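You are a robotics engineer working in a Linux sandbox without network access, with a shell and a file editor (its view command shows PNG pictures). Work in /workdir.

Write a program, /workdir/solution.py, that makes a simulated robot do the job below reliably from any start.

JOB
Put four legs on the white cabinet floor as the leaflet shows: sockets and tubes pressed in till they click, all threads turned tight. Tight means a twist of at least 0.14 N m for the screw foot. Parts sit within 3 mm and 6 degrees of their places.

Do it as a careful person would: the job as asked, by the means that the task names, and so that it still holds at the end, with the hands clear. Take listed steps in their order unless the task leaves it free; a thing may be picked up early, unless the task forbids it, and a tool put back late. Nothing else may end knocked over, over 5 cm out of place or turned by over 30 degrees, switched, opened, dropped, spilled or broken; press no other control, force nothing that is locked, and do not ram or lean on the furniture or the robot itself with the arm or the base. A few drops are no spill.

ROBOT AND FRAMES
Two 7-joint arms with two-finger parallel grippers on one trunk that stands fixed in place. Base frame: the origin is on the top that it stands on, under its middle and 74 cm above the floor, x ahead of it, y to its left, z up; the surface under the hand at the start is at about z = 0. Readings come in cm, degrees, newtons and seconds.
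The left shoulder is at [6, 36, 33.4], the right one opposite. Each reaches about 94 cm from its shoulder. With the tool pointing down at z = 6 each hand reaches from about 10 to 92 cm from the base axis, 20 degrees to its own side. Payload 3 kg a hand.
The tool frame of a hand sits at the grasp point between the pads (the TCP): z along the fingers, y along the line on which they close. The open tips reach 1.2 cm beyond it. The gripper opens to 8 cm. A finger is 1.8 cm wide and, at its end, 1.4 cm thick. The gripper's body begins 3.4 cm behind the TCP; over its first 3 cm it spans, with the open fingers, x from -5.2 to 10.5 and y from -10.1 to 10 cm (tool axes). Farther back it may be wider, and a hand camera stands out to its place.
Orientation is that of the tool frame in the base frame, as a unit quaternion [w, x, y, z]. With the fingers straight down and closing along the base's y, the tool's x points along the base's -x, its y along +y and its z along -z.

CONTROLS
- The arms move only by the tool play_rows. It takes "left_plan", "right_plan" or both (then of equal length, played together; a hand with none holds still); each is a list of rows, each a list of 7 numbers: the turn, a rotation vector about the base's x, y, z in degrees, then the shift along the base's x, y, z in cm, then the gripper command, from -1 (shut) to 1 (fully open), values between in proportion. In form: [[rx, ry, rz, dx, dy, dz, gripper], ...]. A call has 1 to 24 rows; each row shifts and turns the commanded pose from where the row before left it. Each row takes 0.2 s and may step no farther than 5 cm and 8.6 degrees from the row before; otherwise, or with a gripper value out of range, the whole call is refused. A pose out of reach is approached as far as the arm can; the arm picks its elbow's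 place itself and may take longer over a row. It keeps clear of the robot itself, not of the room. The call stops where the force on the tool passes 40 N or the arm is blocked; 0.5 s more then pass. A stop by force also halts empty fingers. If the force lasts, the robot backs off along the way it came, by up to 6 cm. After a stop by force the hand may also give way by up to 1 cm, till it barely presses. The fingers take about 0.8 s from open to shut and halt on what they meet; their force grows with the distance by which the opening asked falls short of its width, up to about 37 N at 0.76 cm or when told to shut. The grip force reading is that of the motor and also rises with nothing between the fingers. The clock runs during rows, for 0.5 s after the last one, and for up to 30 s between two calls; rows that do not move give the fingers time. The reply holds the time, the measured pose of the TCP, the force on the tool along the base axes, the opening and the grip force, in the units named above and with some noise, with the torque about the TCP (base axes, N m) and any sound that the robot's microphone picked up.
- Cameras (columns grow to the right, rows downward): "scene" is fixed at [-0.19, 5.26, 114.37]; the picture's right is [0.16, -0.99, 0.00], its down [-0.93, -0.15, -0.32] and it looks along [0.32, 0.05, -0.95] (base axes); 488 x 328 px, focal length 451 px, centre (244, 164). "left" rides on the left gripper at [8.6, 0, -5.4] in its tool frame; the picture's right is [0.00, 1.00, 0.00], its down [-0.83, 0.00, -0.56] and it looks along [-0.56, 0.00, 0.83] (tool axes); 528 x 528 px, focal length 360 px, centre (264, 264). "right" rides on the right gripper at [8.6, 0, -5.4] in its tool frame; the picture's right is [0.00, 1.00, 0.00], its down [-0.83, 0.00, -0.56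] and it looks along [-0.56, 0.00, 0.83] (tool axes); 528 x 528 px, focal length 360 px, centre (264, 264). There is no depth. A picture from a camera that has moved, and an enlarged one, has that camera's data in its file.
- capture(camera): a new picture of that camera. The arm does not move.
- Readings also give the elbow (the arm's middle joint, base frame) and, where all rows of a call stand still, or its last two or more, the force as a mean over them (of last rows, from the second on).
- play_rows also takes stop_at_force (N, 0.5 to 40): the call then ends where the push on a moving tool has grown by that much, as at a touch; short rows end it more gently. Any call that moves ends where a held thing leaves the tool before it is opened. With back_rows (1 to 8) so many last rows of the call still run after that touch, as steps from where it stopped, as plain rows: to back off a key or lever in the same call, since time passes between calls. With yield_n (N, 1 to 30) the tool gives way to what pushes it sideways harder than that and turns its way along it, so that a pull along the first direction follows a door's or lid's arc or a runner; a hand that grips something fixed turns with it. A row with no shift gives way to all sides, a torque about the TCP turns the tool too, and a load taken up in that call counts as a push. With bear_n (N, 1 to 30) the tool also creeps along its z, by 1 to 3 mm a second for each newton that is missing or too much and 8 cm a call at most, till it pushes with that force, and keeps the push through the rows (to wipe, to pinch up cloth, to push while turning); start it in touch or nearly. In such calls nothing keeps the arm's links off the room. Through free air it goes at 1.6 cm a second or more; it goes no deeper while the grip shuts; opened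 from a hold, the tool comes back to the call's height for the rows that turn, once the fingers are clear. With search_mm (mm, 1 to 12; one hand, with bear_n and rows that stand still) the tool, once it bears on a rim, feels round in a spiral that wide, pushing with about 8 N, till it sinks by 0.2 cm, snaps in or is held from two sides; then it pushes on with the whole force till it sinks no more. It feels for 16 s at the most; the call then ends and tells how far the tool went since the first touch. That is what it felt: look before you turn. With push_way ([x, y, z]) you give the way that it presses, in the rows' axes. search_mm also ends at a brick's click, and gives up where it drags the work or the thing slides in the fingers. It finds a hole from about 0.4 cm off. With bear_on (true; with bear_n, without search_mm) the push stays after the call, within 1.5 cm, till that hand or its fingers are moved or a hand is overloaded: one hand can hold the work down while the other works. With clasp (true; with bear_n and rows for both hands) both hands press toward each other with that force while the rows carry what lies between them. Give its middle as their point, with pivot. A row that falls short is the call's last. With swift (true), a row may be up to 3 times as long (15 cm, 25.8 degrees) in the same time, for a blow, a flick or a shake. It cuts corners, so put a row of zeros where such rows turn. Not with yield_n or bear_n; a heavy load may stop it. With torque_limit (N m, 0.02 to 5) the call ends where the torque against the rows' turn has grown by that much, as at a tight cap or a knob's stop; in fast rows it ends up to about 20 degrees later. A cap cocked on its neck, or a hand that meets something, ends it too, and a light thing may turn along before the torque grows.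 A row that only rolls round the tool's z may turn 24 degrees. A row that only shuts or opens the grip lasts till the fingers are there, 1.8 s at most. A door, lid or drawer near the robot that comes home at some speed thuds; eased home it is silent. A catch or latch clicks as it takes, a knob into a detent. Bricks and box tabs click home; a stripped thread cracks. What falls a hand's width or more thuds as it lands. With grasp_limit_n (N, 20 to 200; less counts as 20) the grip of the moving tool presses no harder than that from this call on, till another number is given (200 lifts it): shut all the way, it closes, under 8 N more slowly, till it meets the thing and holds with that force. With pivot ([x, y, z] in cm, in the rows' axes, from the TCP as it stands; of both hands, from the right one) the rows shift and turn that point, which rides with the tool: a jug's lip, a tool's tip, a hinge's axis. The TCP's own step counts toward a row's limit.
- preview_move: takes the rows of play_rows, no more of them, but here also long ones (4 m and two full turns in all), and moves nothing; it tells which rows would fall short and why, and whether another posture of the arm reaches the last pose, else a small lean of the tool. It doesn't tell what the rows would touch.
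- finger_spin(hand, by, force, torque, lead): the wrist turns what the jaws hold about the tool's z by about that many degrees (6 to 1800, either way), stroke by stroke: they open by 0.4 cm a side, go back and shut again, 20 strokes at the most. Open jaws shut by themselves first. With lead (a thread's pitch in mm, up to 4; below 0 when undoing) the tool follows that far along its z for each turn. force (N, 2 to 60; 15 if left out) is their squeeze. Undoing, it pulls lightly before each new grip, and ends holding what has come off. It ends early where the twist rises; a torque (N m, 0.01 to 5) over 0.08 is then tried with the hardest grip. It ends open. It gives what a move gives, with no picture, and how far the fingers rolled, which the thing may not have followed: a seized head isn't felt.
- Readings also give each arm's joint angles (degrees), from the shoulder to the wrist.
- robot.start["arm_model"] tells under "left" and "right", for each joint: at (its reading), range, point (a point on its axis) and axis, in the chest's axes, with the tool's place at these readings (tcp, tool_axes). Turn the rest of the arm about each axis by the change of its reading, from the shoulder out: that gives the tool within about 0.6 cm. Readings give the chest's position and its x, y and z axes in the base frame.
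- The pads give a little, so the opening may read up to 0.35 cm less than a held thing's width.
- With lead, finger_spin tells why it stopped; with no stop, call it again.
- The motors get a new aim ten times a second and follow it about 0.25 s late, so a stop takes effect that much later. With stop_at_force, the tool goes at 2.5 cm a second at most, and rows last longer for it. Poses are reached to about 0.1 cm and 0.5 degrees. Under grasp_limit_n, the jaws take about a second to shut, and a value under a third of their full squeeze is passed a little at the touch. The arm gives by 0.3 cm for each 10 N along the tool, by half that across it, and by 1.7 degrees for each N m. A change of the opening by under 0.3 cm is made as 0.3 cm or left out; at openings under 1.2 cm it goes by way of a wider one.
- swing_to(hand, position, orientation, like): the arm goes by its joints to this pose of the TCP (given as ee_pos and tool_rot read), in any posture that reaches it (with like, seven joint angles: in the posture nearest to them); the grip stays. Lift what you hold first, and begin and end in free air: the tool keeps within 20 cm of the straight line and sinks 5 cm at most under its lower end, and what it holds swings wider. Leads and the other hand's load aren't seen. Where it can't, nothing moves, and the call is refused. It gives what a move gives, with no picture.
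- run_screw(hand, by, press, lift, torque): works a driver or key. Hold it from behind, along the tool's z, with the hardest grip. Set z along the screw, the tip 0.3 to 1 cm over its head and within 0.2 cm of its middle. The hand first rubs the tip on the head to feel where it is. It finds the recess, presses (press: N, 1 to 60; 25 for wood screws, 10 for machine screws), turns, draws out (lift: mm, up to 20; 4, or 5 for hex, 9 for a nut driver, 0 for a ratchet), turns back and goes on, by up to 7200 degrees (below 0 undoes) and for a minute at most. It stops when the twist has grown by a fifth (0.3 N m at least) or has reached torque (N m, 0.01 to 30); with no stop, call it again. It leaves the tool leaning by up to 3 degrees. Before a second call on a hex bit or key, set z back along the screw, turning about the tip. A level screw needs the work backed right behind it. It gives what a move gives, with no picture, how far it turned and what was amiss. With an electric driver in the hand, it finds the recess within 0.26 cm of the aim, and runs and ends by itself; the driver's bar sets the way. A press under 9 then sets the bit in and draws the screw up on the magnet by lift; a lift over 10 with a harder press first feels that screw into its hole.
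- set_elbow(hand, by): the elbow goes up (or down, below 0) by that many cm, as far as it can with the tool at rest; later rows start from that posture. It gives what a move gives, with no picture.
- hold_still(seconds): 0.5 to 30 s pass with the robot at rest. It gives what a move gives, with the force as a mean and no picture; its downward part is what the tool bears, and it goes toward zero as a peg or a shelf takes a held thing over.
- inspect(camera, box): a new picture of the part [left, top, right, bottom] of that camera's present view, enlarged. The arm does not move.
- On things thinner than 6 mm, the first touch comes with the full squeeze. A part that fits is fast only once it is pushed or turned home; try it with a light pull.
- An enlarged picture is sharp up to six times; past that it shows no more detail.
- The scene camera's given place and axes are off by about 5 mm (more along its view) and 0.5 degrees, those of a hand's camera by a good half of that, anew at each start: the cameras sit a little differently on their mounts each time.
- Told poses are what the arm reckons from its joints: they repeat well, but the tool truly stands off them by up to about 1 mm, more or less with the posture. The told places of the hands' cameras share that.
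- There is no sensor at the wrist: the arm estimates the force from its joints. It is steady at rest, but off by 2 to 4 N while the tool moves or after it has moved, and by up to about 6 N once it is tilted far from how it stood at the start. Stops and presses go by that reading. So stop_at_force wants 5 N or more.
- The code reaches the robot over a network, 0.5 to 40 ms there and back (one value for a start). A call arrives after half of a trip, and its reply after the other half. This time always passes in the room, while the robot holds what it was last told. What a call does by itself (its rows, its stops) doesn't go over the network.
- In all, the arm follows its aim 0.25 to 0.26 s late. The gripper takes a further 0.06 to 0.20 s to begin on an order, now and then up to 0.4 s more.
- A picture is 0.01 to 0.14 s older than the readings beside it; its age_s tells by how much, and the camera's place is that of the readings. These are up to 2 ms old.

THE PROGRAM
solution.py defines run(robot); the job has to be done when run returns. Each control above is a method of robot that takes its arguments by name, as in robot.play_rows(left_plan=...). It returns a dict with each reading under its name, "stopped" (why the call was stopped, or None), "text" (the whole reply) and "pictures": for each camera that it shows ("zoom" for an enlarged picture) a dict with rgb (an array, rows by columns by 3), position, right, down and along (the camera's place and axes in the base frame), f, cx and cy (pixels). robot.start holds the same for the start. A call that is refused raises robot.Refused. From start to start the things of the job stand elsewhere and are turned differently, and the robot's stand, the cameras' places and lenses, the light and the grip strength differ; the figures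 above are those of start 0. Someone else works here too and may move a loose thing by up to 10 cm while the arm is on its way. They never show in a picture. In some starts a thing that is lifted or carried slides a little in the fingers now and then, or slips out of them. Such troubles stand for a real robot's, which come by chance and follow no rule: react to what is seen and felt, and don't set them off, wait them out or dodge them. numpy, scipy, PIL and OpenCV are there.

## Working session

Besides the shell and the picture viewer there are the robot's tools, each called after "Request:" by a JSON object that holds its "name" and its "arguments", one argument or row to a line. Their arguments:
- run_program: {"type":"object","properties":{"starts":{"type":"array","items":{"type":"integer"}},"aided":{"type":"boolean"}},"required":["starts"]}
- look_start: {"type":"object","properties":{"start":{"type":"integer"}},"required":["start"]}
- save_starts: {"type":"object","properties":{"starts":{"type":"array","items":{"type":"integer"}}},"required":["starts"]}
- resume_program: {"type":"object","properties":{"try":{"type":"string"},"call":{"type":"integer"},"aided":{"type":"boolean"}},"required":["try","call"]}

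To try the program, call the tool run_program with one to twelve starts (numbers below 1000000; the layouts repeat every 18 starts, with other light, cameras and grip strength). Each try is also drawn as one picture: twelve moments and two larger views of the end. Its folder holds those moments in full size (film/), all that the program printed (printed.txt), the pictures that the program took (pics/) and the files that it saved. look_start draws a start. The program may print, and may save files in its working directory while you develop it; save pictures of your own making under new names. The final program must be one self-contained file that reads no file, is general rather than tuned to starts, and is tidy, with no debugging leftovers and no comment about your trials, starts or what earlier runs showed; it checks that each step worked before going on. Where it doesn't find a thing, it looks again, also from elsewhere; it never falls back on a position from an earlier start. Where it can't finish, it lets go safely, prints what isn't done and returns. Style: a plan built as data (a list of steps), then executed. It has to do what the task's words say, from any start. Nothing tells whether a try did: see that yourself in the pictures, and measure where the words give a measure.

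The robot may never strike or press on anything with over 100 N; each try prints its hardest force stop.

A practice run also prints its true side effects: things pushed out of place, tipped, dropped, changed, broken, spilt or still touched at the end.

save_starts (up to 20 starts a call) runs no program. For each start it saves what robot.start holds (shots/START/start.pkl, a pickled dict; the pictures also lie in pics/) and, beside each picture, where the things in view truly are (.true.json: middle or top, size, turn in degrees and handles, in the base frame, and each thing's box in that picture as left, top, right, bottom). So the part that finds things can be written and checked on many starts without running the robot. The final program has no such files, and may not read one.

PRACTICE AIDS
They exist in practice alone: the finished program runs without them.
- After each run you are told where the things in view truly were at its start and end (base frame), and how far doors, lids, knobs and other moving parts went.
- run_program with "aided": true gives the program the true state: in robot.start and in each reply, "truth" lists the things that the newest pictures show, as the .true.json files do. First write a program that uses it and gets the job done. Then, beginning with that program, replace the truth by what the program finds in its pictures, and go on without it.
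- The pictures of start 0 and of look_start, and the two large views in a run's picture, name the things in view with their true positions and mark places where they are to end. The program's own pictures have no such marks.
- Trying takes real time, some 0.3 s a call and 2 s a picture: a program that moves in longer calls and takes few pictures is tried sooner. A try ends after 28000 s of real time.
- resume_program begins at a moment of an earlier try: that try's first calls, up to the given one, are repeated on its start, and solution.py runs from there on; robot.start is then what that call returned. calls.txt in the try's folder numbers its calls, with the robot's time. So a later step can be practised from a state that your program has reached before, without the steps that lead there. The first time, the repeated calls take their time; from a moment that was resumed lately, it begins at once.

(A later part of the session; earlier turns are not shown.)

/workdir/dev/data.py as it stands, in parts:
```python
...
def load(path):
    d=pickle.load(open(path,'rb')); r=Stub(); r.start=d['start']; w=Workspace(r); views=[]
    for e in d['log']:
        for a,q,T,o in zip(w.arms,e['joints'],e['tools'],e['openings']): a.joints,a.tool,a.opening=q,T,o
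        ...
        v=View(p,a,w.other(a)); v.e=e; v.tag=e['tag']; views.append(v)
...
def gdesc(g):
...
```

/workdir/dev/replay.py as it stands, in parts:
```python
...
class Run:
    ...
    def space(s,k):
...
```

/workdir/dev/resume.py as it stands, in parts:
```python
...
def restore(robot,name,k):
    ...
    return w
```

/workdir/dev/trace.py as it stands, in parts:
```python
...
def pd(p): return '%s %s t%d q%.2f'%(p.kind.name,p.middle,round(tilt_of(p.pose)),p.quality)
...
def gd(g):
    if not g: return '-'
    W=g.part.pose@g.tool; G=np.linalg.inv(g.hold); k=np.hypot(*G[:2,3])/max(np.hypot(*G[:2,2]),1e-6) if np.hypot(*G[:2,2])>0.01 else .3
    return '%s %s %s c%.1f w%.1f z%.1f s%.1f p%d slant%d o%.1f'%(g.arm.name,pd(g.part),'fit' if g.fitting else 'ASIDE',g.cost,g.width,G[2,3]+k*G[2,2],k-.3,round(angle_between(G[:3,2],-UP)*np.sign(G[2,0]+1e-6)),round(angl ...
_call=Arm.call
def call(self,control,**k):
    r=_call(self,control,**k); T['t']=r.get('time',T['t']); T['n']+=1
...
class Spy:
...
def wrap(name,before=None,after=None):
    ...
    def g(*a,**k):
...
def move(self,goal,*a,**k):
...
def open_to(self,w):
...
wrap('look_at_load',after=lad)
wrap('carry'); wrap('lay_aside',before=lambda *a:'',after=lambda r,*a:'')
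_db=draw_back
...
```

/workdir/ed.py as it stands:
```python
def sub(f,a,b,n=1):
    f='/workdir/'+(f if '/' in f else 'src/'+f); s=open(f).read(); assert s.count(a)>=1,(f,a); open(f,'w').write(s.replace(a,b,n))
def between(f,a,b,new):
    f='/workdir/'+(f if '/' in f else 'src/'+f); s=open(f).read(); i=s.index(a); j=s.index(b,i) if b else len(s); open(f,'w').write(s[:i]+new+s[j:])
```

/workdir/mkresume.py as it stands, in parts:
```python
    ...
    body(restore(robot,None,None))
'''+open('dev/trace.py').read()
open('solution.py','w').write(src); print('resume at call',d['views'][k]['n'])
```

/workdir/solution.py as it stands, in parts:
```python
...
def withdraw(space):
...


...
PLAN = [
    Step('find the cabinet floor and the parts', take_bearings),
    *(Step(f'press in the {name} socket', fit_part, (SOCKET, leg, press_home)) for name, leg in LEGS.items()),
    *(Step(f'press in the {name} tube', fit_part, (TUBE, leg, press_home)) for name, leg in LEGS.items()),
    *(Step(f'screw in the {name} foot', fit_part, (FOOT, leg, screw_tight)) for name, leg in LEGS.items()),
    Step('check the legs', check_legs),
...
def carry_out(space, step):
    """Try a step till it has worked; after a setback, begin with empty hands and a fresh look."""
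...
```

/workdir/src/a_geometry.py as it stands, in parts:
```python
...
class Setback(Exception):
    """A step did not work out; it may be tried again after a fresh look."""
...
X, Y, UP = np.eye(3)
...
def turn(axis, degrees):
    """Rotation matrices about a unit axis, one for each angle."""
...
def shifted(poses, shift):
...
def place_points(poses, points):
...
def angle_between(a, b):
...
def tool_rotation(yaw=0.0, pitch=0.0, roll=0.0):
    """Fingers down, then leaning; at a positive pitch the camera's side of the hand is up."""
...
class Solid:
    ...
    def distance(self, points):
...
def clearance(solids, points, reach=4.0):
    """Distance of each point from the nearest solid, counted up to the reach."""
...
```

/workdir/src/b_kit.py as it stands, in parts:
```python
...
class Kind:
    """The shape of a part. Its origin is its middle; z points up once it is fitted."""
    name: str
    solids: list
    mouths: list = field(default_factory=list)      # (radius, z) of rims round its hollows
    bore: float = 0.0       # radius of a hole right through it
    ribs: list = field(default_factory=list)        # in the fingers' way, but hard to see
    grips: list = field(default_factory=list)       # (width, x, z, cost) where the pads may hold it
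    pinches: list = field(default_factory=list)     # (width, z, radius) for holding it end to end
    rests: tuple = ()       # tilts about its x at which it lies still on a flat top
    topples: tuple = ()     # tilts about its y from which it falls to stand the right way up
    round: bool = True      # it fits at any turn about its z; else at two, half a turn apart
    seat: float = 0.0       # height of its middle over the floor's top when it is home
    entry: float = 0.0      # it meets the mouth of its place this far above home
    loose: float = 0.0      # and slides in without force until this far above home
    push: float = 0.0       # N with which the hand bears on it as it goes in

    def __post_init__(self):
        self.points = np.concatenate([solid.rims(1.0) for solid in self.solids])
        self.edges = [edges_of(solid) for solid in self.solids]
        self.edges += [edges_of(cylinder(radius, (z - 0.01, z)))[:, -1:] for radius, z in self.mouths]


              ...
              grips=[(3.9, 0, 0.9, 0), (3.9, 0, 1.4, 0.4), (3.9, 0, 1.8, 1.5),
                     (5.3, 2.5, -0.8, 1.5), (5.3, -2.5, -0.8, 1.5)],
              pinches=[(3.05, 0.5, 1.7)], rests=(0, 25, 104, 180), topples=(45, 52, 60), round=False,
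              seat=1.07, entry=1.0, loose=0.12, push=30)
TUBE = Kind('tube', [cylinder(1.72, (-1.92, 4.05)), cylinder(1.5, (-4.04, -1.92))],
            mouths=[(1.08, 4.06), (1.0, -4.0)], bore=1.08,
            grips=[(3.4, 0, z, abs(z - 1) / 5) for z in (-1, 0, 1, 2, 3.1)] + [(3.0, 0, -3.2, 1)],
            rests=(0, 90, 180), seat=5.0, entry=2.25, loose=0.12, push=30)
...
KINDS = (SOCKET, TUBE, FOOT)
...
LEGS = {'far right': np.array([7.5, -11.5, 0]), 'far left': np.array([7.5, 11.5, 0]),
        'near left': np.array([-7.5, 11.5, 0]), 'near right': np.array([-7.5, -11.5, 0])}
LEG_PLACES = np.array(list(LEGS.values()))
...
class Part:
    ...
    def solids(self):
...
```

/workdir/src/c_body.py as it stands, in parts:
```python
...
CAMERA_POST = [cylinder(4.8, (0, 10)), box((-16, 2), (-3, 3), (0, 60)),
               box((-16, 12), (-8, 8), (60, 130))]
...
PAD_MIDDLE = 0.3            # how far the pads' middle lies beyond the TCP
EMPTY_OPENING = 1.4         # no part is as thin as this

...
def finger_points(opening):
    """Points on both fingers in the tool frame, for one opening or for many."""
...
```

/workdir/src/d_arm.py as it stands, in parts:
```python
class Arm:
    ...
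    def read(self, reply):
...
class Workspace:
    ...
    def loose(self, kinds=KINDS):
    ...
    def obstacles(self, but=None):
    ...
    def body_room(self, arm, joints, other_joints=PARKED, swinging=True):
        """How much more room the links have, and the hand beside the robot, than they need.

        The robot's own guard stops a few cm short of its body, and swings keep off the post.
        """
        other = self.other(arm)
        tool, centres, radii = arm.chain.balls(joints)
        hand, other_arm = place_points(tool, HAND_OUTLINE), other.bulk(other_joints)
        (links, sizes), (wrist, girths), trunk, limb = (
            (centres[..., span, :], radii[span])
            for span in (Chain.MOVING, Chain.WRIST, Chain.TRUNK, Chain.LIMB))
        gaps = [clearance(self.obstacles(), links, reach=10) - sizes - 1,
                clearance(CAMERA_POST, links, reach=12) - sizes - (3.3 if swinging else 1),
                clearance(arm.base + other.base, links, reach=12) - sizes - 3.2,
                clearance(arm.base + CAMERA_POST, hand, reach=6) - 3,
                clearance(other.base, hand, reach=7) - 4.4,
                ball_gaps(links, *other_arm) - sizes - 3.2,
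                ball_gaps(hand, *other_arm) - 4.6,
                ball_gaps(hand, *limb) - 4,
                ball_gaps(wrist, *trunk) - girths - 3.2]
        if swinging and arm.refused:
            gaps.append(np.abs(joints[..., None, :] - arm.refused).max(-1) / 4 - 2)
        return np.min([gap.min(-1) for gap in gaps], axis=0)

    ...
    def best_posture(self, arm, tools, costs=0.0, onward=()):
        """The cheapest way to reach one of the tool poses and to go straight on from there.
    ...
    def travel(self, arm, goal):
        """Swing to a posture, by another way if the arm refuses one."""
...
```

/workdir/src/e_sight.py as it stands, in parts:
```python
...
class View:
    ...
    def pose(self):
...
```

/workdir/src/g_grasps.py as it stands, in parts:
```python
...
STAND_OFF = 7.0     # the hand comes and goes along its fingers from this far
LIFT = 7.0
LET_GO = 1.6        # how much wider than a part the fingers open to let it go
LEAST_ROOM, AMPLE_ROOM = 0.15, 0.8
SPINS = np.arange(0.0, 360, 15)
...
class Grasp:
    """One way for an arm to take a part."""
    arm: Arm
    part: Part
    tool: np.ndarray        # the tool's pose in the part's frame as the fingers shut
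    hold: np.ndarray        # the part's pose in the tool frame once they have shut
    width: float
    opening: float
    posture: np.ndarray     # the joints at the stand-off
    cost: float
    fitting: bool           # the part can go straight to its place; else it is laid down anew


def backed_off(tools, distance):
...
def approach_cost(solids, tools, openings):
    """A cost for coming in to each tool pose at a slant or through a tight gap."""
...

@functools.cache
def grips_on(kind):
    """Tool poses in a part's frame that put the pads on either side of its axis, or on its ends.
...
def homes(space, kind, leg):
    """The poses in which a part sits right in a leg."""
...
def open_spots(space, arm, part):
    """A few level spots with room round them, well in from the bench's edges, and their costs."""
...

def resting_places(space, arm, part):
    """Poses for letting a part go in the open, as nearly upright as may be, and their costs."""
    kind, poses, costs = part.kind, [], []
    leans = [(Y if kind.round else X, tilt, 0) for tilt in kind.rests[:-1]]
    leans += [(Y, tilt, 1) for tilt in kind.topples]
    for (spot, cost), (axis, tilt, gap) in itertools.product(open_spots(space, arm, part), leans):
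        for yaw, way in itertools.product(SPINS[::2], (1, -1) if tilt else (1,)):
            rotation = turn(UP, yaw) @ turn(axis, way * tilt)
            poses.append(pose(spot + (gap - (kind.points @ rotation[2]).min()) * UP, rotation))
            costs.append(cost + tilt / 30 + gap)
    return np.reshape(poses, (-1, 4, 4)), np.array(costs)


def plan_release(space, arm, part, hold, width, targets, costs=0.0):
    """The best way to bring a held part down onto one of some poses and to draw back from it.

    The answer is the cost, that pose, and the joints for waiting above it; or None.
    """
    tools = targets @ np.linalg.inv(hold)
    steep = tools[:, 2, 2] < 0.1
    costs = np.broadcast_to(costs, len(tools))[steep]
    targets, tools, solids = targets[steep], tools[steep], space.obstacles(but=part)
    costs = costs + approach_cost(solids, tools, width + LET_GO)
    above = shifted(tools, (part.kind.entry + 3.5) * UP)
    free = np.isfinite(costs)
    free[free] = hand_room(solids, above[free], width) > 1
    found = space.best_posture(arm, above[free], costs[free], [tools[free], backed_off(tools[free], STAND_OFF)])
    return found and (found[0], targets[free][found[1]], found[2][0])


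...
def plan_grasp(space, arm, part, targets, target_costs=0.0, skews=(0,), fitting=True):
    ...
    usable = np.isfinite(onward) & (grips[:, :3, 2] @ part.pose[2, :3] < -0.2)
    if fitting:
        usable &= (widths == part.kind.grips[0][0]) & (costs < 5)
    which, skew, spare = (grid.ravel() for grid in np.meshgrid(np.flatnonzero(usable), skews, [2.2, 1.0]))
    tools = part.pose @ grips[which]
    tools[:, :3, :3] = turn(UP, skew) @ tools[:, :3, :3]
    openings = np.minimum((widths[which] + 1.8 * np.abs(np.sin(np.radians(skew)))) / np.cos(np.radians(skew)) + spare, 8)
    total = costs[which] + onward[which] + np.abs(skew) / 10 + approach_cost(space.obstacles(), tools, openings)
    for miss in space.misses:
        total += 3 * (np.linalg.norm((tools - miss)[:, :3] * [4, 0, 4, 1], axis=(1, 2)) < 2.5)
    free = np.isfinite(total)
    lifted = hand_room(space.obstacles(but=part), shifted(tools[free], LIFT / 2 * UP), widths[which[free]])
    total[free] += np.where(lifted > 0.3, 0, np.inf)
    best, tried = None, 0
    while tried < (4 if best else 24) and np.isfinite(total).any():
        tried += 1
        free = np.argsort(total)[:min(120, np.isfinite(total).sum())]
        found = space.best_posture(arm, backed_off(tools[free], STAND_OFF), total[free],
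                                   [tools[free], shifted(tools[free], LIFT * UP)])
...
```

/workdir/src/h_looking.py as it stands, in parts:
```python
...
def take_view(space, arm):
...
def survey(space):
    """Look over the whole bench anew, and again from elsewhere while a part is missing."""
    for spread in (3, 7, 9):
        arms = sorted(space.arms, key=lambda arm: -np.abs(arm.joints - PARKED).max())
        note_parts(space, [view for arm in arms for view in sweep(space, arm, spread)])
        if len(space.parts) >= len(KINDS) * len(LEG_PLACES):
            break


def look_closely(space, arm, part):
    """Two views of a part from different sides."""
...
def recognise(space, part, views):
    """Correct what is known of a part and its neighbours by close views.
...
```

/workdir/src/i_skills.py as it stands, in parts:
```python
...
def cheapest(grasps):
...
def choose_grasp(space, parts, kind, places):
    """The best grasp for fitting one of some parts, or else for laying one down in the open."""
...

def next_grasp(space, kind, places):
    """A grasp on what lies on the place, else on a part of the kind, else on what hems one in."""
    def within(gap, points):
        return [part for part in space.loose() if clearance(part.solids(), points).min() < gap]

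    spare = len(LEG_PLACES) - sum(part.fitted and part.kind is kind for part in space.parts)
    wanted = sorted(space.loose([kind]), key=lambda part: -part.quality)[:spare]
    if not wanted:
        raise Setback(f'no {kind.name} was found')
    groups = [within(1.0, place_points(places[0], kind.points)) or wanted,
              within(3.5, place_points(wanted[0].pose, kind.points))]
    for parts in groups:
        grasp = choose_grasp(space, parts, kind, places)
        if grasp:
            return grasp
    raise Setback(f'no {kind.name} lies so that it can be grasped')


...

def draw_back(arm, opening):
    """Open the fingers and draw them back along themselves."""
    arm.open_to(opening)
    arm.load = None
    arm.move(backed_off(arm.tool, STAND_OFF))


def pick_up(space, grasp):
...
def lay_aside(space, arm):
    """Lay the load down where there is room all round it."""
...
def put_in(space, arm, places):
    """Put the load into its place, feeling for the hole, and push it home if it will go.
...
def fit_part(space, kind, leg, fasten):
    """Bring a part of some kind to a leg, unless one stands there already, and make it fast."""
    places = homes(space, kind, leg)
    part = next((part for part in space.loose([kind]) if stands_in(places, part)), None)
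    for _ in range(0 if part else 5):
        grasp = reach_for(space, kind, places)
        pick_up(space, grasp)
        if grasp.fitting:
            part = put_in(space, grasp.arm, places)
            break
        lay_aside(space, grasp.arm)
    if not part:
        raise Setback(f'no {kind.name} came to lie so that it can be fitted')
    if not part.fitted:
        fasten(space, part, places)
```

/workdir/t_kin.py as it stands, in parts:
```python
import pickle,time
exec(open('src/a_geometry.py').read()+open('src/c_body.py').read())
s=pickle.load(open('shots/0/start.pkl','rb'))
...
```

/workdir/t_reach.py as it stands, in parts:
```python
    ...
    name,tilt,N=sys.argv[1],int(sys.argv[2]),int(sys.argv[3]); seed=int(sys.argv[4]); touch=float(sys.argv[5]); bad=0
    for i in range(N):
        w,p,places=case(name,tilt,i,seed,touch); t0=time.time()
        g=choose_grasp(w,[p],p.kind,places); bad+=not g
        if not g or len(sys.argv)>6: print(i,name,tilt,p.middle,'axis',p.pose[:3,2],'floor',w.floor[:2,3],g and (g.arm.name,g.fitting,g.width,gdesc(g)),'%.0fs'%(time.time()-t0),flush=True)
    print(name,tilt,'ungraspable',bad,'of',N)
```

```bash
cd /workdir && python - <<'E'
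from ed import *
sub('b_kit.py','''    topples: tuple = ()     # tilts about its y from which it falls to stand the right way up
''','')
sub('b_kit.py','''                     (5.3, 2.5, -0.8, 1.5), (5.3, -2.5, -0.8, 1.5)],
              pinches=[(3.05, 0.5, 1.7)], rests=(0, 25, 104, 180), topples=(45, 52, 60), round=False,''','''                     (5.3, 0, -0.8, 2), (0.9, 3.2, -2.25, 3), (0.9, -3.2, -2.25, 3)],
              pinches=[(3.05, 0.5, 1.7)], rests=(0, 25, 104, 180), round=False,''')
sub('c_body.py','EMPTY_OPENING = 1.4 ','EMPTY_OPENING = 0.4 ')
between('g_grasps.py','def resting_places','def plan_release','''def resting_places(space, arm, part):
    """Poses for laying a part down in the open, as nearly upright as may be, and their costs."""
    kind, poses, costs = part.kind, [], []
    for (spot, cost), tilt in itertools.product(open_spots(space, arm, part), kind.rests[:-1]):
        for yaw, way in itertools.product(SPINS[::2], (1, -1) if tilt else (1,)):
            rotation = turn(UP, yaw) @ turn(Y if kind.round else X, way * tilt)
            poses.append(pose(spot - (kind.points @ rotation[2]).min() * UP, rotation))
            costs.append(cost + tilt / 30)
    return np.reshape(poses, (-1, 4, 4)), np.array(costs)


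''')
E
export OMP_NUM_THREADS=1; (timeout 560 python t_reach.py socket 180 16 0 0 v > a.txt 2>&1 &) ; timeout 560 python t_reach.py socket 104 16 0 0 v > b.txt 2>&1; sleep 5; cat a.txt b.txt | sed 's/np.float64//; s/axis.*floor/floor/'
```

```text
0 socket 180 [ 51.78 -35.68   2.02] floor [33.64 12.03] ('right', False, (0.9), 'c11.1 z0.4 s4.3 p-135 slant45 o3.1') 1s
1 socket 180 [56.05 50.22  2.02] floor [33.61  2.15] ('left', False, (0.9), 'c11.1 z0.4 s4.3 p-135 slant45 o3.1') 1s
2 socket 180 [ 27.62 -41.98   2.02] floor [33.68 12.04] ('right', False, (0.9), 'c11.6 z0.6 s4.5 p-135 slant45 o3.1') 1s
3 socket 180 [40.48 12.25  5.32] floor [33.67 12.08] ('left', False, (0.9), 'c11.7 z0.4 s4.3 p-135 slant45 o3.1') 1s
4 socket 180 [21.18 20.84  5.32] floor [33.71 12.06] ('right', False, (0.9), 'c11.9 z0.6 s4.5 p-135 slant45 o3.1') 1s
5 socket 180 [66.16 26.89  2.02] floor [28.72  2.  ] ('left', False, (0.9), 'c11.1 z0.6 s4.5 p-135 slant45 o3.1') 0s
6 socket 180 [51.73  5.05  3.52] floor [33.67 -7.9 ] ('left', False, (0.9), 'c12.2 z0.6 s4.5 p-135 slant45 o3.1') 1s
7 socket 180 [ 64.9  -41.37   2.02] floor [33.71  2.06] ('right', False, (0.9), 'c11.5 z0.4 s4.3 p-135 slant45 o3.1') 1s
8 socket 180 [40.09 17.06  5.32] floor [33.64 12.03] ('left', False, (0.9), 'c11.6 z0.4 s4.3 p-135 slant45 o3.1') 1s
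9 socket 180 [22.11 18.63  5.32] floor [33.61  2.15] ('left', False, (0.9), 'c11.9 z0.6 s4.5 p-135 slant45 o3.1') 1s
10 socket 180 [36.77 16.13  5.32] floor [33.68 12.04] ('left', False, (0.9), 'c11.9 z0.4 s4.3 p-135 slant45 o3.1') 1s
11 socket 180 [ 30.36 -39.68   2.02] floor [33.67 12.08] ('right', False, (0.9), 'c11.5 z0.4 s4.3 p-135 slant45 o3.1') 1s
12 socket 180 [14.68 -6.85  2.02] floor [33.71 12.06] ('right', False, (0.9), 'c11.8 z0.4 s4.3 p-135 slant45 o1.9') 1s
13 socket 180 [43.84 50.48  2.02] floor [28.72  2.  ] ('left', False, (0.9), 'c11.1 z0.3 s4.1 p-135 slant45 o3.1') 1s
14 socket 180 [42.15 33.4   3.52] floor [33.67 -7.9 ] ('left', False, (0.9), 'c11.8 z0.6 s4.5 p-135 slant45 o3.1') 0s
15 socket 180 [ 54.57 -34.68   2.02] floor [33.71  2.06] ('right', False, (0.9), 'c11.5 z0.4 s4.3 p-135 slant45 o3.1') 1s
socket 180 ungraspable 0 of 16
0 socket 104 [20.59 13.88  5.75] floor [33.64 12.03] ('right', False, (3.9), 'c6.2 z1.8 s0.0 p75 slant29 o6.1') 2s
1 socket 104 [30.54 18.6   5.75] floor [33.61  2.15] ('right', False, (3.9), 'c6.2 z1.8 s0.0 p75 slant29 o6.1') 1s
2 socket 104 [23.26 28.34  5.75] floor [33.68 12.04] ('right', False, (3.05), 'c10.9 z0.5 s1.7 p90 slant14 o4.0') 1s
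3 socket 104 [52.   17.23  3.95] floor [33.67 12.08] ('right', False, (3.9), 'c7.3 z1.8 s0.0 p90 slant14 o6.1') 1s
4 socket 104 [26.84 28.55  5.75] floor [33.71 12.06] ('right', False, (3.9), 'c5.6 z1.4 s-0.0 p-60 slant44 o6.1') 1s
5 socket 104 [ 41.8  -13.74   5.75] floor [28.72  2.  ] ('left', False, (3.9), 'c6.6 z1.8 s0.0 p75 slant29 o6.1') 1s
6 socket 104 [20.45  1.63  5.75] floor [33.67 -7.9 ] ('left', False, (3.9), 'c4.9 z1.4 s-0.0 p-60 slant44 o6.1') 1s
7 socket 104 [51.66 44.82  3.95] floor [33.71  2.06] ('left', False, (3.9), 'c7.2 z1.4 s0.5 p-90 slant14 o6.1') 1s
8 socket 104 [51.85 -6.28  3.95] floor [33.64 12.03] ('right', False, (3.9), 'c7.6 z1.4 s0.5 p90 slant14 o6.1') 1s
9 socket 104 [22.45 18.53  5.75] floor [33.61  2.15] ('left', False, (3.9), 'c4.9 z1.4 s-0.0 p-60 slant44 o6.1') 1s
10 socket 104 [46.61 -4.47  5.75] floor [33.68 12.04] ('left', False, (3.9), 'c6.6 z1.8 s0.0 p75 slant29 o6.1') 1s
11 socket 104 [ 18.98 -15.58   3.95] floor [33.67 12.08] ('right', False, (3.9), 'c7.2 z1.4 s-0.0 p-60 slant44 o6.1') 1s
12 socket 104 [20.49 27.95  5.75] floor [33.71 12.06] ('right', False, (3.9), 'c6.2 z1.8 s0.0 p75 slant29 o6.1') 1s
13 socket 104 [ 14.05 -20.76   3.95] floor [28.72  2.  ] ('left', False, (3.9), 'c7.6 z1.4 s0.5 p-60 slant44 o6.1') 1s
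14 socket 104 [39.13  8.61  5.75] floor [33.67 -7.9 ] ('left', False, (3.9), 'c8.0 z0.9 s0.5 p-90 slant14 o6.1') 1s
15 socket 104 [ 24.53 -14.46   5.75] floor [33.71  2.06] ('right', False, (3.9), 'c4.7 z1.4 s-0.0 p-60 slant44 o6.1') 1s
socket 104 ungraspable 0 of 16
```

```bash
cd /workdir && python - <<'E'
from ed import *
sub('g_grasps.py','''    fitting: bool           # the part can go straight to its place; else it is laid down anew
''','''    fitting: bool           # the part can go straight to its place; else it is laid down anew
    stroke: np.ndarray = None   # if the fingers are shut, the shift by which they shove the part
''')
sub('g_grasps.py','''LIFT = 7.0
''','''LIFT = 7.0
SHOVE = 7.0
''')
sub('g_grasps.py','''    for miss in space.misses:
        total += 3 * (np.linalg.norm((tools - miss)[:, :3] * [4, 0, 4, 1], axis=(1, 2)) < 2.5)
''','''    total += repeat_cost(space, tools)
''')
sub('g_grasps.py','''@functools.cache
def grips_on''','''def repeat_cost(space, tools):
    """A cost for tool poses that have been tried in vain before."""
    return sum(3 * (np.linalg.norm((tools - miss)[:, :3] * [4, 0, 4, 1], axis=(1, 2)) < 2.5)
               for miss in space.misses)


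@functools.cache
def grips_on''')
open('src/g_grasps.py','a').write('''

def ways_into_the_open(space, part):
    """Level directions in which a part can slide, and a cost for where they take it."""
    points = place_points(part.pose, np.concatenate(
        [part.kind.points * [1, 1, share] for share in (1, 0.3, -0.3)]))
    ground = points[:, 2].min()
    others = [solid for solid in space.obstacles(but=part) if solid.high[2] > ground + 0.5]
    ways = turn(UP, SPINS) @ X
    gaps = clearance(others, points + ways[:, None, None] * np.linspace(0, SHOVE, 8)[:, None, None])
    free = gaps.min((1, 2)) > min(gaps[0, 0].min(), 0) - 0.15
    room = clearance(others, part.middle + SHOVE * ways, reach=10)
    rolls_off = np.maximum(0, 5 + space.bench.distance(part.middle + 25 * ways - 20 * UP))
    return ways[free], ((10 - room) / 1.5 + rolls_off / 3)[free], ground


def plan_shove(space, arm, part):
    """The best way for an arm to push a part into the open with its fingers shut, or None."""
    ways, costs, ground = ways_into_the_open(space, part)
    if not len(ways):
        return None
    which, aside, height, yaw, pitch = (grid.ravel() for grid in np.meshgrid(
        np.argsort(costs)[:10], (-2.5, 0, 2.5), (1.7, 2.6, 3.4), SPINS[::2], (-20.0, 0, 25, 45, 60)))
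    ways, tips = ways[which], finger_points(0.0)[::2]
    tools = pose(part.middle * [1, 1, 0] + aside[:, None] * np.cross(UP, ways) - 9 * ways
                 + (ground + height)[:, None] * UP, tool_rotation(yaw, pitch))
    for _ in range(6):
        gaps = clearance(part.solids(), place_points(tools, tips)).min(1)
        tools = shifted(tools, (gaps[:, None] - 0.4) * ways)
    meets = clearance(part.solids(), place_points(shifted(tools, 2 * ways), tips)).min(1) < -0.35
    tools, strokes, total = tools[meets], SHOVE * ways[meets], (costs[which] + np.abs(aside) / 2)[meets]
    total = total + approach_cost(space.obstacles(), tools, 0.0) + repeat_cost(space, tools)
    for share in (0.15, 0.35, 0.65, 1):
        free = np.isfinite(total)
        total[free] += approach_cost(space.obstacles(but=part), shifted(tools, share * strokes)[free], 0.0) / 4
    free = np.argsort(total)[:min(400, np.isfinite(total).sum())]
    tools, strokes, ends = tools[free], strokes[free], shifted(tools, strokes)[free]
    found = space.best_posture(arm, backed_off(tools, STAND_OFF), total[free],
                               [tools, ends, backed_off(ends, STAND_OFF)])
    return found and Grasp(arm, part, np.linalg.inv(part.pose) @ tools[found[1]], None, 0.0, 0.0,
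                           found[2][0], found[0], False, strokes[found[1]])
''')
sub('./t_reach.py',"        if not g or len(sys.argv)>6: print(","""        if not g:
            ss=[plan_shove(w,a,p) for a in w.arms]; s=cheapest(ss)
            print('   shove',s and (s.arm.name,round(s.cost,1),s.stroke,(p.pose@s.tool)[:3,3]-p.middle,'slant',angle_between((p.pose@s.tool)[:3,2],-UP).round()))
            if s: p.pose=shifted(p.pose,s.stroke); print('   then',gdesc(choose_grasp(w,[p],p.kind,places))); p.pose=shifted(p.pose,-s.stroke)
        if not g or len(sys.argv)>6: print(""")
E
export OMP_NUM_THREADS=1; (timeout 560 python t_reach.py tube 90 70 1 20 > a.txt 2>&1 &) ; timeout 560 python t_reach.py tube 90 60 0 20 > b.txt 2>&1; sleep 45; cat b.txt a.txt | sed 's/np.float64//g; s/array//g'
```

```text
   shove None
33 tube 90 [5.81 3.93 1.68] axis [ 0.8  -0.59  0.  ] floor [33.61  2.15] None 5s
   shove None
34 tube 90 [64.05 -9.27  1.68] axis [ 0.94 -0.35  0.  ] floor [33.68 12.04] None 4s
   shove ('right', (10.9), ([4.95, 4.95, 0.  ]), ([ 0.73, -2.81,  1.74]), 'slant', (60.0))
   then -
35 tube 90 [61.45 -7.77  1.68] axis [-0.98 -0.21  0.  ] floor [33.67 12.08] None 7s
   shove None
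46 tube 90 [ 51.92 -25.28   3.18] axis [-0.17  0.99  0.  ] floor [33.67 -7.9 ] None 4s
   shove None
54 tube 90 [  5.38 -24.22   1.68] axis [ 0.89 -0.45  0.  ] floor [33.67 -7.9 ] None 4s
   shove ('right', (6.8), ([-3.5 , -6.06,  0.  ]), ([0.5 , 5.87, 0.94]), 'slant', (0.0))
   then c7.5 z3.1 s0.0 p75 slant15 o6.5
56 tube 90 [17.22  9.17  1.68] axis [-0.02  1.    0.  ] floor [33.64 12.03] None 7s
tube 90 ungraspable 6 of 60
   shove ('right', (14.0), ([-3.5 ,  6.06,  0.  ]), ([ 3.51, -1.07,  1.74]), 'slant', (45.0))
   then c4.4 z3.1 s0.0 p60 slant30 o5.6
20 tube 90 [ 14.98 -30.03   1.68] axis [0.05 1.   0.  ] floor [33.71 12.06] None 4s
   shove None
32 tube 90 [62.96 -8.76  1.68] axis [0.99 0.15 0.  ] floor [33.64 12.03] None 4s
   shove ('left', (8.4), ([0., 7., 0.]), ([ 2.5 , -5.79,  1.74]), 'slant', (20.0))
   then -
45 tube 90 [6.82 1.38 1.68] axis [ 0.53 -0.85  0.  ] floor [28.72  2.  ] None 7s
tube 90 ungraspable 3 of 70
```

```bash
cd /workdir && python - <<'E'
from ed import *
sub('g_grasps.py','''    room = clearance(others, part.middle + SHOVE * ways, reach=10)
''','''    ends = part.middle + SHOVE * ways
    cramped = 5 - clearance(others, ends, reach=5) + 14 - clearance(others, ends + 10 * UP, reach=14)
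''')
sub('g_grasps.py','((10 - room) / 1.5 + rolls_off / 3)[free]','(cramped + rolls_off / 2)[free]')
sub('d_arm.py','''                clearance(CAMERA_POST, links, reach=12) - sizes - (3.3 if swinging else 1),
''','')
sub('d_arm.py','clearance(arm.base + CAMERA_POST, hand, reach=6) - 3,','clearance(arm.base, hand, reach=6) - 3,')
sub('d_arm.py','''        if swinging and arm.refused:
''','''        if swinging:
            gaps += [clearance(CAMERA_POST, links, reach=12) - sizes - 3.3,
                     clearance(CAMERA_POST, hand, reach=6) - 3]
        if swinging and arm.refused:
''')
between('./t_reach.py',"        if not g:\n","        if not g or len","""        m=p.pose.copy()
        for n in range(0 if g else 3):
            s=cheapest([plan_shove(w,a,p) for a in w.arms])
            print('   shove',s and (s.arm.name,round(s.cost,1),s.stroke,(p.pose@s.tool)[:3,3]-p.middle,'slant',angle_between((p.pose@s.tool)[:3,2],-UP).round()))
            if not s: break
            p.pose=shifted(p.pose,s.stroke); g2=choose_grasp(w,[p],p.kind,places); print('   then',gdesc(g2))
            if g2: break
        p.pose=m
""")
sub('./t_reach.py','for i in range(N):','for i in (range(N) if N else map(int,sys.argv[6].split(","))):')
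E
export OMP_NUM_THREADS=1; (timeout 560 python t_reach.py tube 90 0 1 20 20,45 > a.txt 2>&1 &) ; timeout 560 python t_reach.py tube 90 0 0 20 33,35,46,54,56 > b.txt 2>&1; cat b.txt a.txt | sed 's/np.float64//g; s/array//g'
cat > t.py <<'E'
exec(open('dev/replay.py').read())
for name,k in (('027_start11',76),('027_start11',126)):
    r=Run(name); w=r.space(k); p=w.loose([TUBE])[0]; places=homes(w,TUBE,LEGS['near right'])
    print(p.middle,p.pose[:3,2],gdesc(choose_grasp(w,[p],TUBE,places)))
    for a in w.arms:
        s=plan_shove(w,a,p); print('   shove',s and (s.arm.name,round(s.cost,1),s.stroke,(p.pose@s.tool)[:3,3]-p.middle,'slant',angle_between((p.pose@s.tool)[:3,2],-UP).round()))
E
python t.py
```

```text
33 tube 90 [5.81 3.93 1.68] axis [ 0.8  -0.59  0.  ] floor [33.61  2.15] ('left', True, (3.4), 'c3.9 z3.1 s-0.0 p-45 slant45 o4.4') 1s
   shove ('right', (19.9), ([4.95, 4.95, 0.  ]), ([ 0.73, -2.81,  1.74]), 'slant', (60.0))
   then -
   shove None
35 tube 90 [61.45 -7.77  1.68] axis [-0.98 -0.21  0.  ] floor [33.67 12.08] None 10s
   shove None
46 tube 90 [ 51.92 -25.28   3.18] axis [-0.17  0.99  0.  ] floor [33.67 -7.9 ] None 5s
   shove None
54 tube 90 [  5.38 -24.22   1.68] axis [ 0.89 -0.45  0.  ] floor [33.67 -7.9 ] None 5s
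   shove ('right', (6.9), ([-3.5 ,  6.06,  0.  ]), ([ 0.49, -5.85,  1.74]), 'slant', (0.0))
   then c5.8 z1.0 s0.0 p-105 slant15 o5.6
56 tube 90 [17.22  9.17  1.68] axis [-0.02  1.    0.  ] floor [33.64 12.03] None 6s
tube 90 ungraspable 4 of 0
   shove ('right', (18.2), ([-3.5 ,  6.06,  0.  ]), ([ 3.51, -1.07,  1.74]), 'slant', (45.0))
   then c4.4 z3.1 s0.0 p60 slant30 o5.6
20 tube 90 [ 14.98 -30.03   1.68] axis [0.05 1.   0.  ] floor [33.71 12.06] None 6s
45 tube 90 [6.82 1.38 1.68] axis [ 0.53 -0.85  0.  ] floor [28.72  2.  ] ('left', True, (3.4), 'c6.6 z3.1 s0.5 p-60 slant30 o5.6') 0s
tube 90 ungraspable 1 of 0
[ 2.67 -6.54  2.04] [-0.75 -0.65 -0.07] c17.0 z2.0 s0.9 p-45 slant51 o6.5
   shove ('left', np.float64(11.8), array([-1.81, -6.76,  0.  ]), array([3.93, 5.01, 0.67]), 'slant', np.float64(45.0))
   shove ('right', np.float64(12.9), array([-1.81, -6.76,  0.  ]), array([ 3.95,  5.08, -0.23]), 'slant', np.float64(45.0))Traceback (most recent call last):
  File "/workdir/t.py", line 3, in <module>
    r=Run(name); w=r.space(k); p=w.loose([TUBE])[0]; places=homes(w,TUBE,LEGS['near right'])
                                 ~~~~~~~~~~~~~~~^^^
IndexError: list index out of range
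```

```bash
cd /workdir && python - <<'E'
from ed import *
between('g_grasps.py','def ways_into_the_open','def plan_shove','''def ways_into_the_open(space, part):
    """Level directions in which a part can slide to more room, their costs, and the ground's z."""
    points = place_points(part.pose, np.concatenate(
        [part.kind.points * [1, 1, share] for share in (1, 0.3, -0.3)]))
    ground, ways = points[:, 2].min(), turn(UP, SPINS) @ X
    others = [solid for solid in space.obstacles(but=part) if solid.high[2] > ground + 0.5]
    strokes = ways * np.linspace(0, SHOVE, 8)[:, None, None]
    gaps = clearance(others, points + strokes[:, :, None]).min(2)
    ends = part.middle + strokes[[0, -1]]
    before, after = clearance(others, ends, reach=5) + clearance(others, ends + 10 * UP, reach=14)
    rolls_off = np.maximum(0, 5 + space.bench.distance(part.middle + 25 * ways - 20 * UP))
    good = (gaps.min(0) > np.minimum(gaps[0], 0) - 0.15) & (after > before)
    return ways[good], (rolls_off / 2 - after)[good], ground


''')
between('i_skills.py','def next_grasp','def draw_back','''def choose_shove(space, parts):
    return cheapest(plan_shove(space, arm, part) for arm, part in itertools.product(space.arms, parts))


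def next_grasp(space, kind, places):
    """A grasp on what lies on the place, else on a part of the kind, else on what hems one in.

    Where nothing can be grasped, a shove is the next best.
    """
    def within(gap, points):
        return [part for part in space.loose() if clearance(part.solids(), points).min() < gap]

    spare = len(LEG_PLACES) - sum(part.fitted and part.kind is kind for part in space.parts)
    wanted = sorted(space.loose([kind]), key=lambda part: -part.quality)[:spare]
    if not wanted:
        raise Setback(f'no {kind.name} was found')
    first = within(1.0, place_points(places[0], kind.points)) or wanted
    grasp = (choose_grasp(space, first, kind, places)
             or choose_grasp(space, within(3.5, place_points(first[0].pose, first[0].kind.points)), kind, places)
             or choose_shove(space, first))
    if not grasp:
        raise Setback(f'no {kind.name} lies so that it can be grasped')
    return grasp


def reach_for(space, kind, places):
    """Choose a part, make sure of how it lies, and bring an open hand before it."""
    grasp = next_grasp(space, kind, places)
    part, views = grasp.part, look_closely(space, grasp.arm, grasp.part)
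    recognise(space, part, views)
    for _ in range(3):
        grasp = choose_grasp(space, [part], kind, places) or choose_shove(space, [part])
        if not grasp:
            break
        space.travel(grasp.arm, grasp.posture)
        grasp.arm.open_to(8)
        views = views[-2:] + [take_view(space, grasp.arm)]
        if recognise(space, part, views):
            return grasp
    raise Setback(f'no grasp was found for the {part.kind.name} as it lies')


def shove(space, grasp):
    """Push a part into the open with shut fingers, and see where it has gone."""
    arm, start = grasp.arm, grasp.part.pose @ grasp.tool
    space.misses.append(start)
    arm.open_to(0)
    if not arm.move(start, stop_at_force=10):
        arm.move(shifted(start, grasp.stroke), pace=0.3, stop_at_force=10)
    arm.move(backed_off(arm.tool, STAND_OFF))
    arm.open_to(8)
    survey(space)


''')
between('i_skills.py','    for _ in range(0 if part else 5)','    if not part:\n','''    for _ in range(0 if part else 6):
        grasp = reach_for(space, kind, places)
        if grasp.stroke is not None:
            shove(space, grasp)
            continue
        pick_up(space, grasp)
        if grasp.fitting:
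            part = put_in(space, grasp.arm, places)
            break
        lay_aside(space, grasp.arm)
''')
sub('h_looking.py','''        if len(space.parts) >= len(KINDS) * len(LEG_PLACES):
''','''        if all(sum(part.kind is kind for part in space.parts) >= len(LEG_PLACES) for kind in KINDS):
''')
sub('dev/trace.py',"    if not g: return '-'\n","    if not g: return '-'\n    if g.stroke is not None: return '%s %s SHOVE c%.1f by %s from %s'%(g.arm.name,pd(g.part),g.cost,g.stroke,(g.part.pose@g.tool)[:3,3]-g.part.middle)\n")
sub('dev/trace.py',"wrap('carry');","wrap('shove',before=lambda space,g:gd(g)); wrap('carry');")
E
sed -n '/610.8   note_parts/,/fit_part/p' runs/027_start11/log.txt | cut -c1-100
cat > t.py <<'E'
exec(open('dev/replay.py').read())
r=Run('027_start11'); w=r.space(76); a=w.arms[0]; print(a.chain.low,a.chain.high)
E
python t.py; grep -h "REFUSED\|OFF POST" runs/027_*/log.txt | sed 's/  */ /g' | cut -c1-120 | awk '{k=$3$4$5$6; if(k!=l)print; l=k}' | head -50
```

```text
 610.8   note_parts -> views [77, 78, 79, 80, 81, 82, 83, 84, 85, 86]
            foot [47.84 33.    3.72] t3 q0.87
            foot [ 42.08 -31.13   3.63] t7 q0.79
            foot [ 50.01 -26.96   3.74] t5 q0.78
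            foot [ 2.93 -5.16  2.61] t93 q0.46
            foot [47.41 53.27  2.21] t4 q0.42 (6.3s cpu)
 610.8  fit_part ======== tube [ -7.5 -11.5   0. ] call 396
[-164.  -99. -164.    6. -164.  -33. -209.] [164.  99. 164. 174. 164. 179. 119.]
 523.2 REFUSED [ 57. 36. -79. 153. 40. 80. -24.] [ 49. -15. -2. 123. 1. 117. -178.]
 149.7 REFUSED [ 79. 41. -88. 152. 52. 72. -40.] [ 35. -2. -29. 149. -32. 56. -107.]
 412.7 REFUSED [-78. -0. 58. 153. 112. 29. 38.] [-16. 35. 67. 124. 24. 31. -96.]
 505.2 REFUSED [ 50. 65. 35. 71. -28. 26. -16.] [ 11. 20. 50. 138. 115. 31. 21.]
 520.3 REFUSED [ 84. -16. -146. 152. -136. -22. 96.] [ 97. -6. -132. 153. -22. 35. 58.]
 520.3 REFUSED [ 83. -14. -139. 154. -106. -8. 83.] [ 102. -2. -125. 155. 29. 60. 40.]
 529.9 REFUSED [ 108. -20. -121. 153. 66. 64. 22.] [ 54. 24. -65. 158. 96. 102. 13.]
 561.2 OFF POSTURE [ -30. 0. -8. 153. -135. -28. 105.] [ -68. 1. 31. 153. -136. -28. 106.]
 581.1 REFUSED [ -52. -20. 22. 135. -144. -30. 105.] [-14. -7. 32. 142. -83. 41. 42.]
 552.4 REFUSED [ 50. 19. -82. 150. -109. 21. 43.] [ 102. -28. -116. 126. -65. 39. 51.]
 415.5 REFUSED [-70. 15. 56. 146. 57. 48. -28.] [-110. 48. 125. 134. 8. 82. -95.]
 468.5 REFUSED [ -32. 12. 38. 150. 111. -16. -114.] [ 15. 26. -33. 120. 44. 43. -109.]
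1344.9 REFUSED [ -54. -31. 40. 132. 30. 83. -136.] [ -46. 24. 90. 137. -17. 75. -126.]
 347.2 REFUSED [ 76. 58. -91. 158. 54. 82. -42.] [ 42. -12. -54. 145. 5. 89. 18.]
 865.9 REFUSED [-20. -37. 34. 149. -15. 84. -44.] [ -18. 35. 75. 123. -8. 88. -140.]
 702.9 REFUSED [ 103. -35. -54. 166. -33. 58. -158.] [ 108. 2. -122. 112. 13. 79. -136.]
1246.2 REFUSED [ -50. -6. 33. 140. -142. -28. -93.] [ -87. 44. 72. 134. -87. 29. -131.]
1387.1 REFUSED [ -6. -36. 27. 133. 11. 118. -12.] [-46. 34. 90. 140. -4. 77. -65.]
 408.8 REFUSED [ 12. 2. -5. 154. 1. 38. -164.] [ 1. -32. -0. 105. -0. 75. 0.]
```

```bash
cd /workdir && cat > mkresume.py <<'E'
"""mkresume.py body.py RUN:VIEW ... : solution.py that restores the state at a view and runs body(space)"""
import sys,pickle,base64,build,glob
body=sys.argv[1]; states=[]
for a in sys.argv[2:]:
    run,k=a.split(':'); d=pickle.load(open(sorted(glob.glob('runs/*'+run))[-1]+'/trace.pkl','rb')); v=d['views'][int(k)]
    states.append(dict(start={a:d['start'][a] for a in('arm_model','chest position')},state=v['state'],t=v['t'])); print(run,'resume at call',v['n'],'t',v['t'])
blob=base64.b64encode(pickle.dumps(states)).decode()
src=build.lib()+'\nimport pickle,base64\nSTATES=pickle.loads(base64.b64decode(%r))\n'%blob+open('dev/resume.py').read()+open(body).read()+'''
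def run(robot):
    body(restore(robot))
'''+open('dev/trace.py').read()
open('solution.py','w').write(src)
E
python - <<'E'
from ed import *
between('dev/resume.py','def restore','    for key in (','''def restore(robot):
    d=min(STATES,key=lambda d:abs(d['t']-robot.start['time']))
''')
E
cat > dev/body_rest.py <<'E'
def body(space):
    "the rest of the present kind's steps"
    done=sum(p.fitted for p in space.parts); steps=PLAN[1+done:1+(done//4+1)*4]
    survey(space)
    for step in steps:
        if not carry_out(space,step): print('FAILED',step.name); break
    withdraw(space)
E
python mkresume.py dev/body_rest.py 027_start11:76 027_start13:68; sed -n '363,366p' runs/027_start11/calls.txt;  sed -n '320,322p' runs/027_start13/calls.txt
```

```text
027_start11 resume at call 365 t 567.5
027_start13 resume at call 321 t 463.5
363 566.5 s swing_to
364 567.5 s hold_still
365 567.5 s capture
366 581.9 s swing_to
320 460.9 s capture
321 462.5 s swing_to
322 463.5 s hold_still
```

Request:
{"name": "resume_program", "arguments": {
  "try": "027_start13",
  "call": 321,
  "aided": true
}}

```text
start 13: the program ran to its end; ended at 628 s after 111 calls; force stops 1, the hardest at 42 N; side effects: none; picture: runs/029_start13/film.png
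truly, at the start (base frame, cm): leg socket middle [28.0, 26.5, 3.8], turned -90.0 degrees; leg socket middle [28.0, 37.0, 3.8], turned -90.0 degrees; leg socket middle [20.7, -35.2, 3.5], turned -174.0 degrees; leg socket middle [36.4, -40.0, 2.8], turned -172.0 degrees; leg tube middle [46.5, 47.9, 2.4], turned -164.0 degrees; leg tube middle [38.0, -22.5, 5.6], turned -90.0 degrees; leg tube middle [38.0, -33.0, 5.6], turned -90.0 degrees; screw foot middle [39.5, 33.6, 3.8], turned -53.0 degrees; screw foot middle [30.7, 56.2, 2.3], turned 44.0 degrees; screw foot middle [46.7, -22.5, 3.8], turned -90.0 degrees; screw foot middle [49.8, -34.3, 3.8], turned 42.0 degrees; leg leaflet middle [64.7, -5.4, 13.3], turned -87.0 degrees
truly, at the end (base frame, cm): leg socket middle [41.2, -9.5, 4.3], turned -90.0 degrees; leg socket middle [41.2, 13.5, 4.3], turned -90.0 degrees; leg socket middle [26.2, -9.5, 4.3], turned -90.0 degrees; leg socket middle [26.2, 13.5, 4.3], turned -90.0 degrees; leg tube middle [42.3, 24.0, 3.2], turned -171.0 degrees; leg tube middle [46.5, 47.9, 2.4], turned -164.0 degrees; leg tube middle [38.0, -22.5, 5.6], turned -90.0 degrees; leg tube middle [38.0, -33.0, 5.6], turned -90.0 degrees; screw foot middle [39.5, 33.6, 3.8], turned -53.0 degrees; screw foot middle [46.7, -22.5, 3.8], turned -90.0 degrees; screw foot middle [49.8, -34.3, 3.8], turned 42.0 degrees
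```

Request:
{"name": "resume_program", "arguments": {
  "try": "027_start11",
  "call": 365,
  "aided": true
}}

```text
start 11: the program ran to its end; ended at 1173 s after 364 calls; force stops 1, the hardest at 41 N; side effects: none; picture: runs/030_start11/film.png
truly, at the start (base frame, cm): leg socket middle [28.0, 26.5, 3.8], turned -90.0 degrees; leg socket middle [28.0, 37.0, 3.8], turned -90.0 degrees; leg socket middle [36.0, -41.7, 2.8], turned 42.0 degrees; leg socket middle [24.3, -35.5, 3.8], turned -143.0 degrees; leg tube middle [38.0, 26.5, 5.6], turned -90.0 degrees; leg tube middle [27.2, 45.3, 3.2], turned -170.0 degrees; leg tube middle [19.6, -20.2, 3.2], turned 116.0 degrees; leg tube middle [50.3, -48.2, 1.7], turned 107.0 degrees; screw foot middle [47.8, 32.9, 3.8], turned -146.0 degrees; screw foot middle [49.9, -26.9, 3.8], turned 22.0 degrees; screw foot middle [42.1, -30.8, 3.8], turned 93.0 degrees; leg leaflet middle [65.1, 2.4, 13.3], turned -89.0 degrees; cabinet floor middle [33.7, 2.0, 2.4], turned -90.0 degrees; leg kit board middle [35.5, 2.0, 1.8], turned -90.0 degrees
truly, at the end (base frame, cm): leg socket middle [41.2, -9.5, 4.3], turned -90.0 degrees; leg socket middle [26.2, 13.5, 4.3], turned -90.0 degrees; leg socket middle [41.2, 13.5, 4.3], turned -90.0 degrees; leg socket middle [26.2, -9.5, 4.3], turned 90.0 degrees; leg tube middle [41.2, -9.5, 8.3], turned -161.0 degrees; leg tube middle [26.2, 13.5, 8.3], turned -58.0 degrees; leg tube middle [26.2, -9.5, 8.3], turned 93.0 degrees; leg tube middle [41.2, 13.5, 8.3], turned 99.0 degrees; screw foot middle [47.8, 32.9, 3.8], turned -146.0 degrees; screw foot middle [47.3, 54.7, 2.3], turned 173.0 degrees; screw foot middle [49.9, -26.9, 3.8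], turned 22.0 degrees; screw foot middle [42.1, -30.8, 3.8], turned 93.0 degrees
Setback in "press in the near right tube": the tube slipped out of the fingers.
Setback in "press in the near right tube": the fingers did not close on the tube as planned.
Setback in "press in the near right tube": the fingers did not close on the tube as planned.
Setback in "press in the near right tube": the tube was not recognised from close by.
Setback in "press in the near right tube": the tube was not recognised from close by.
```

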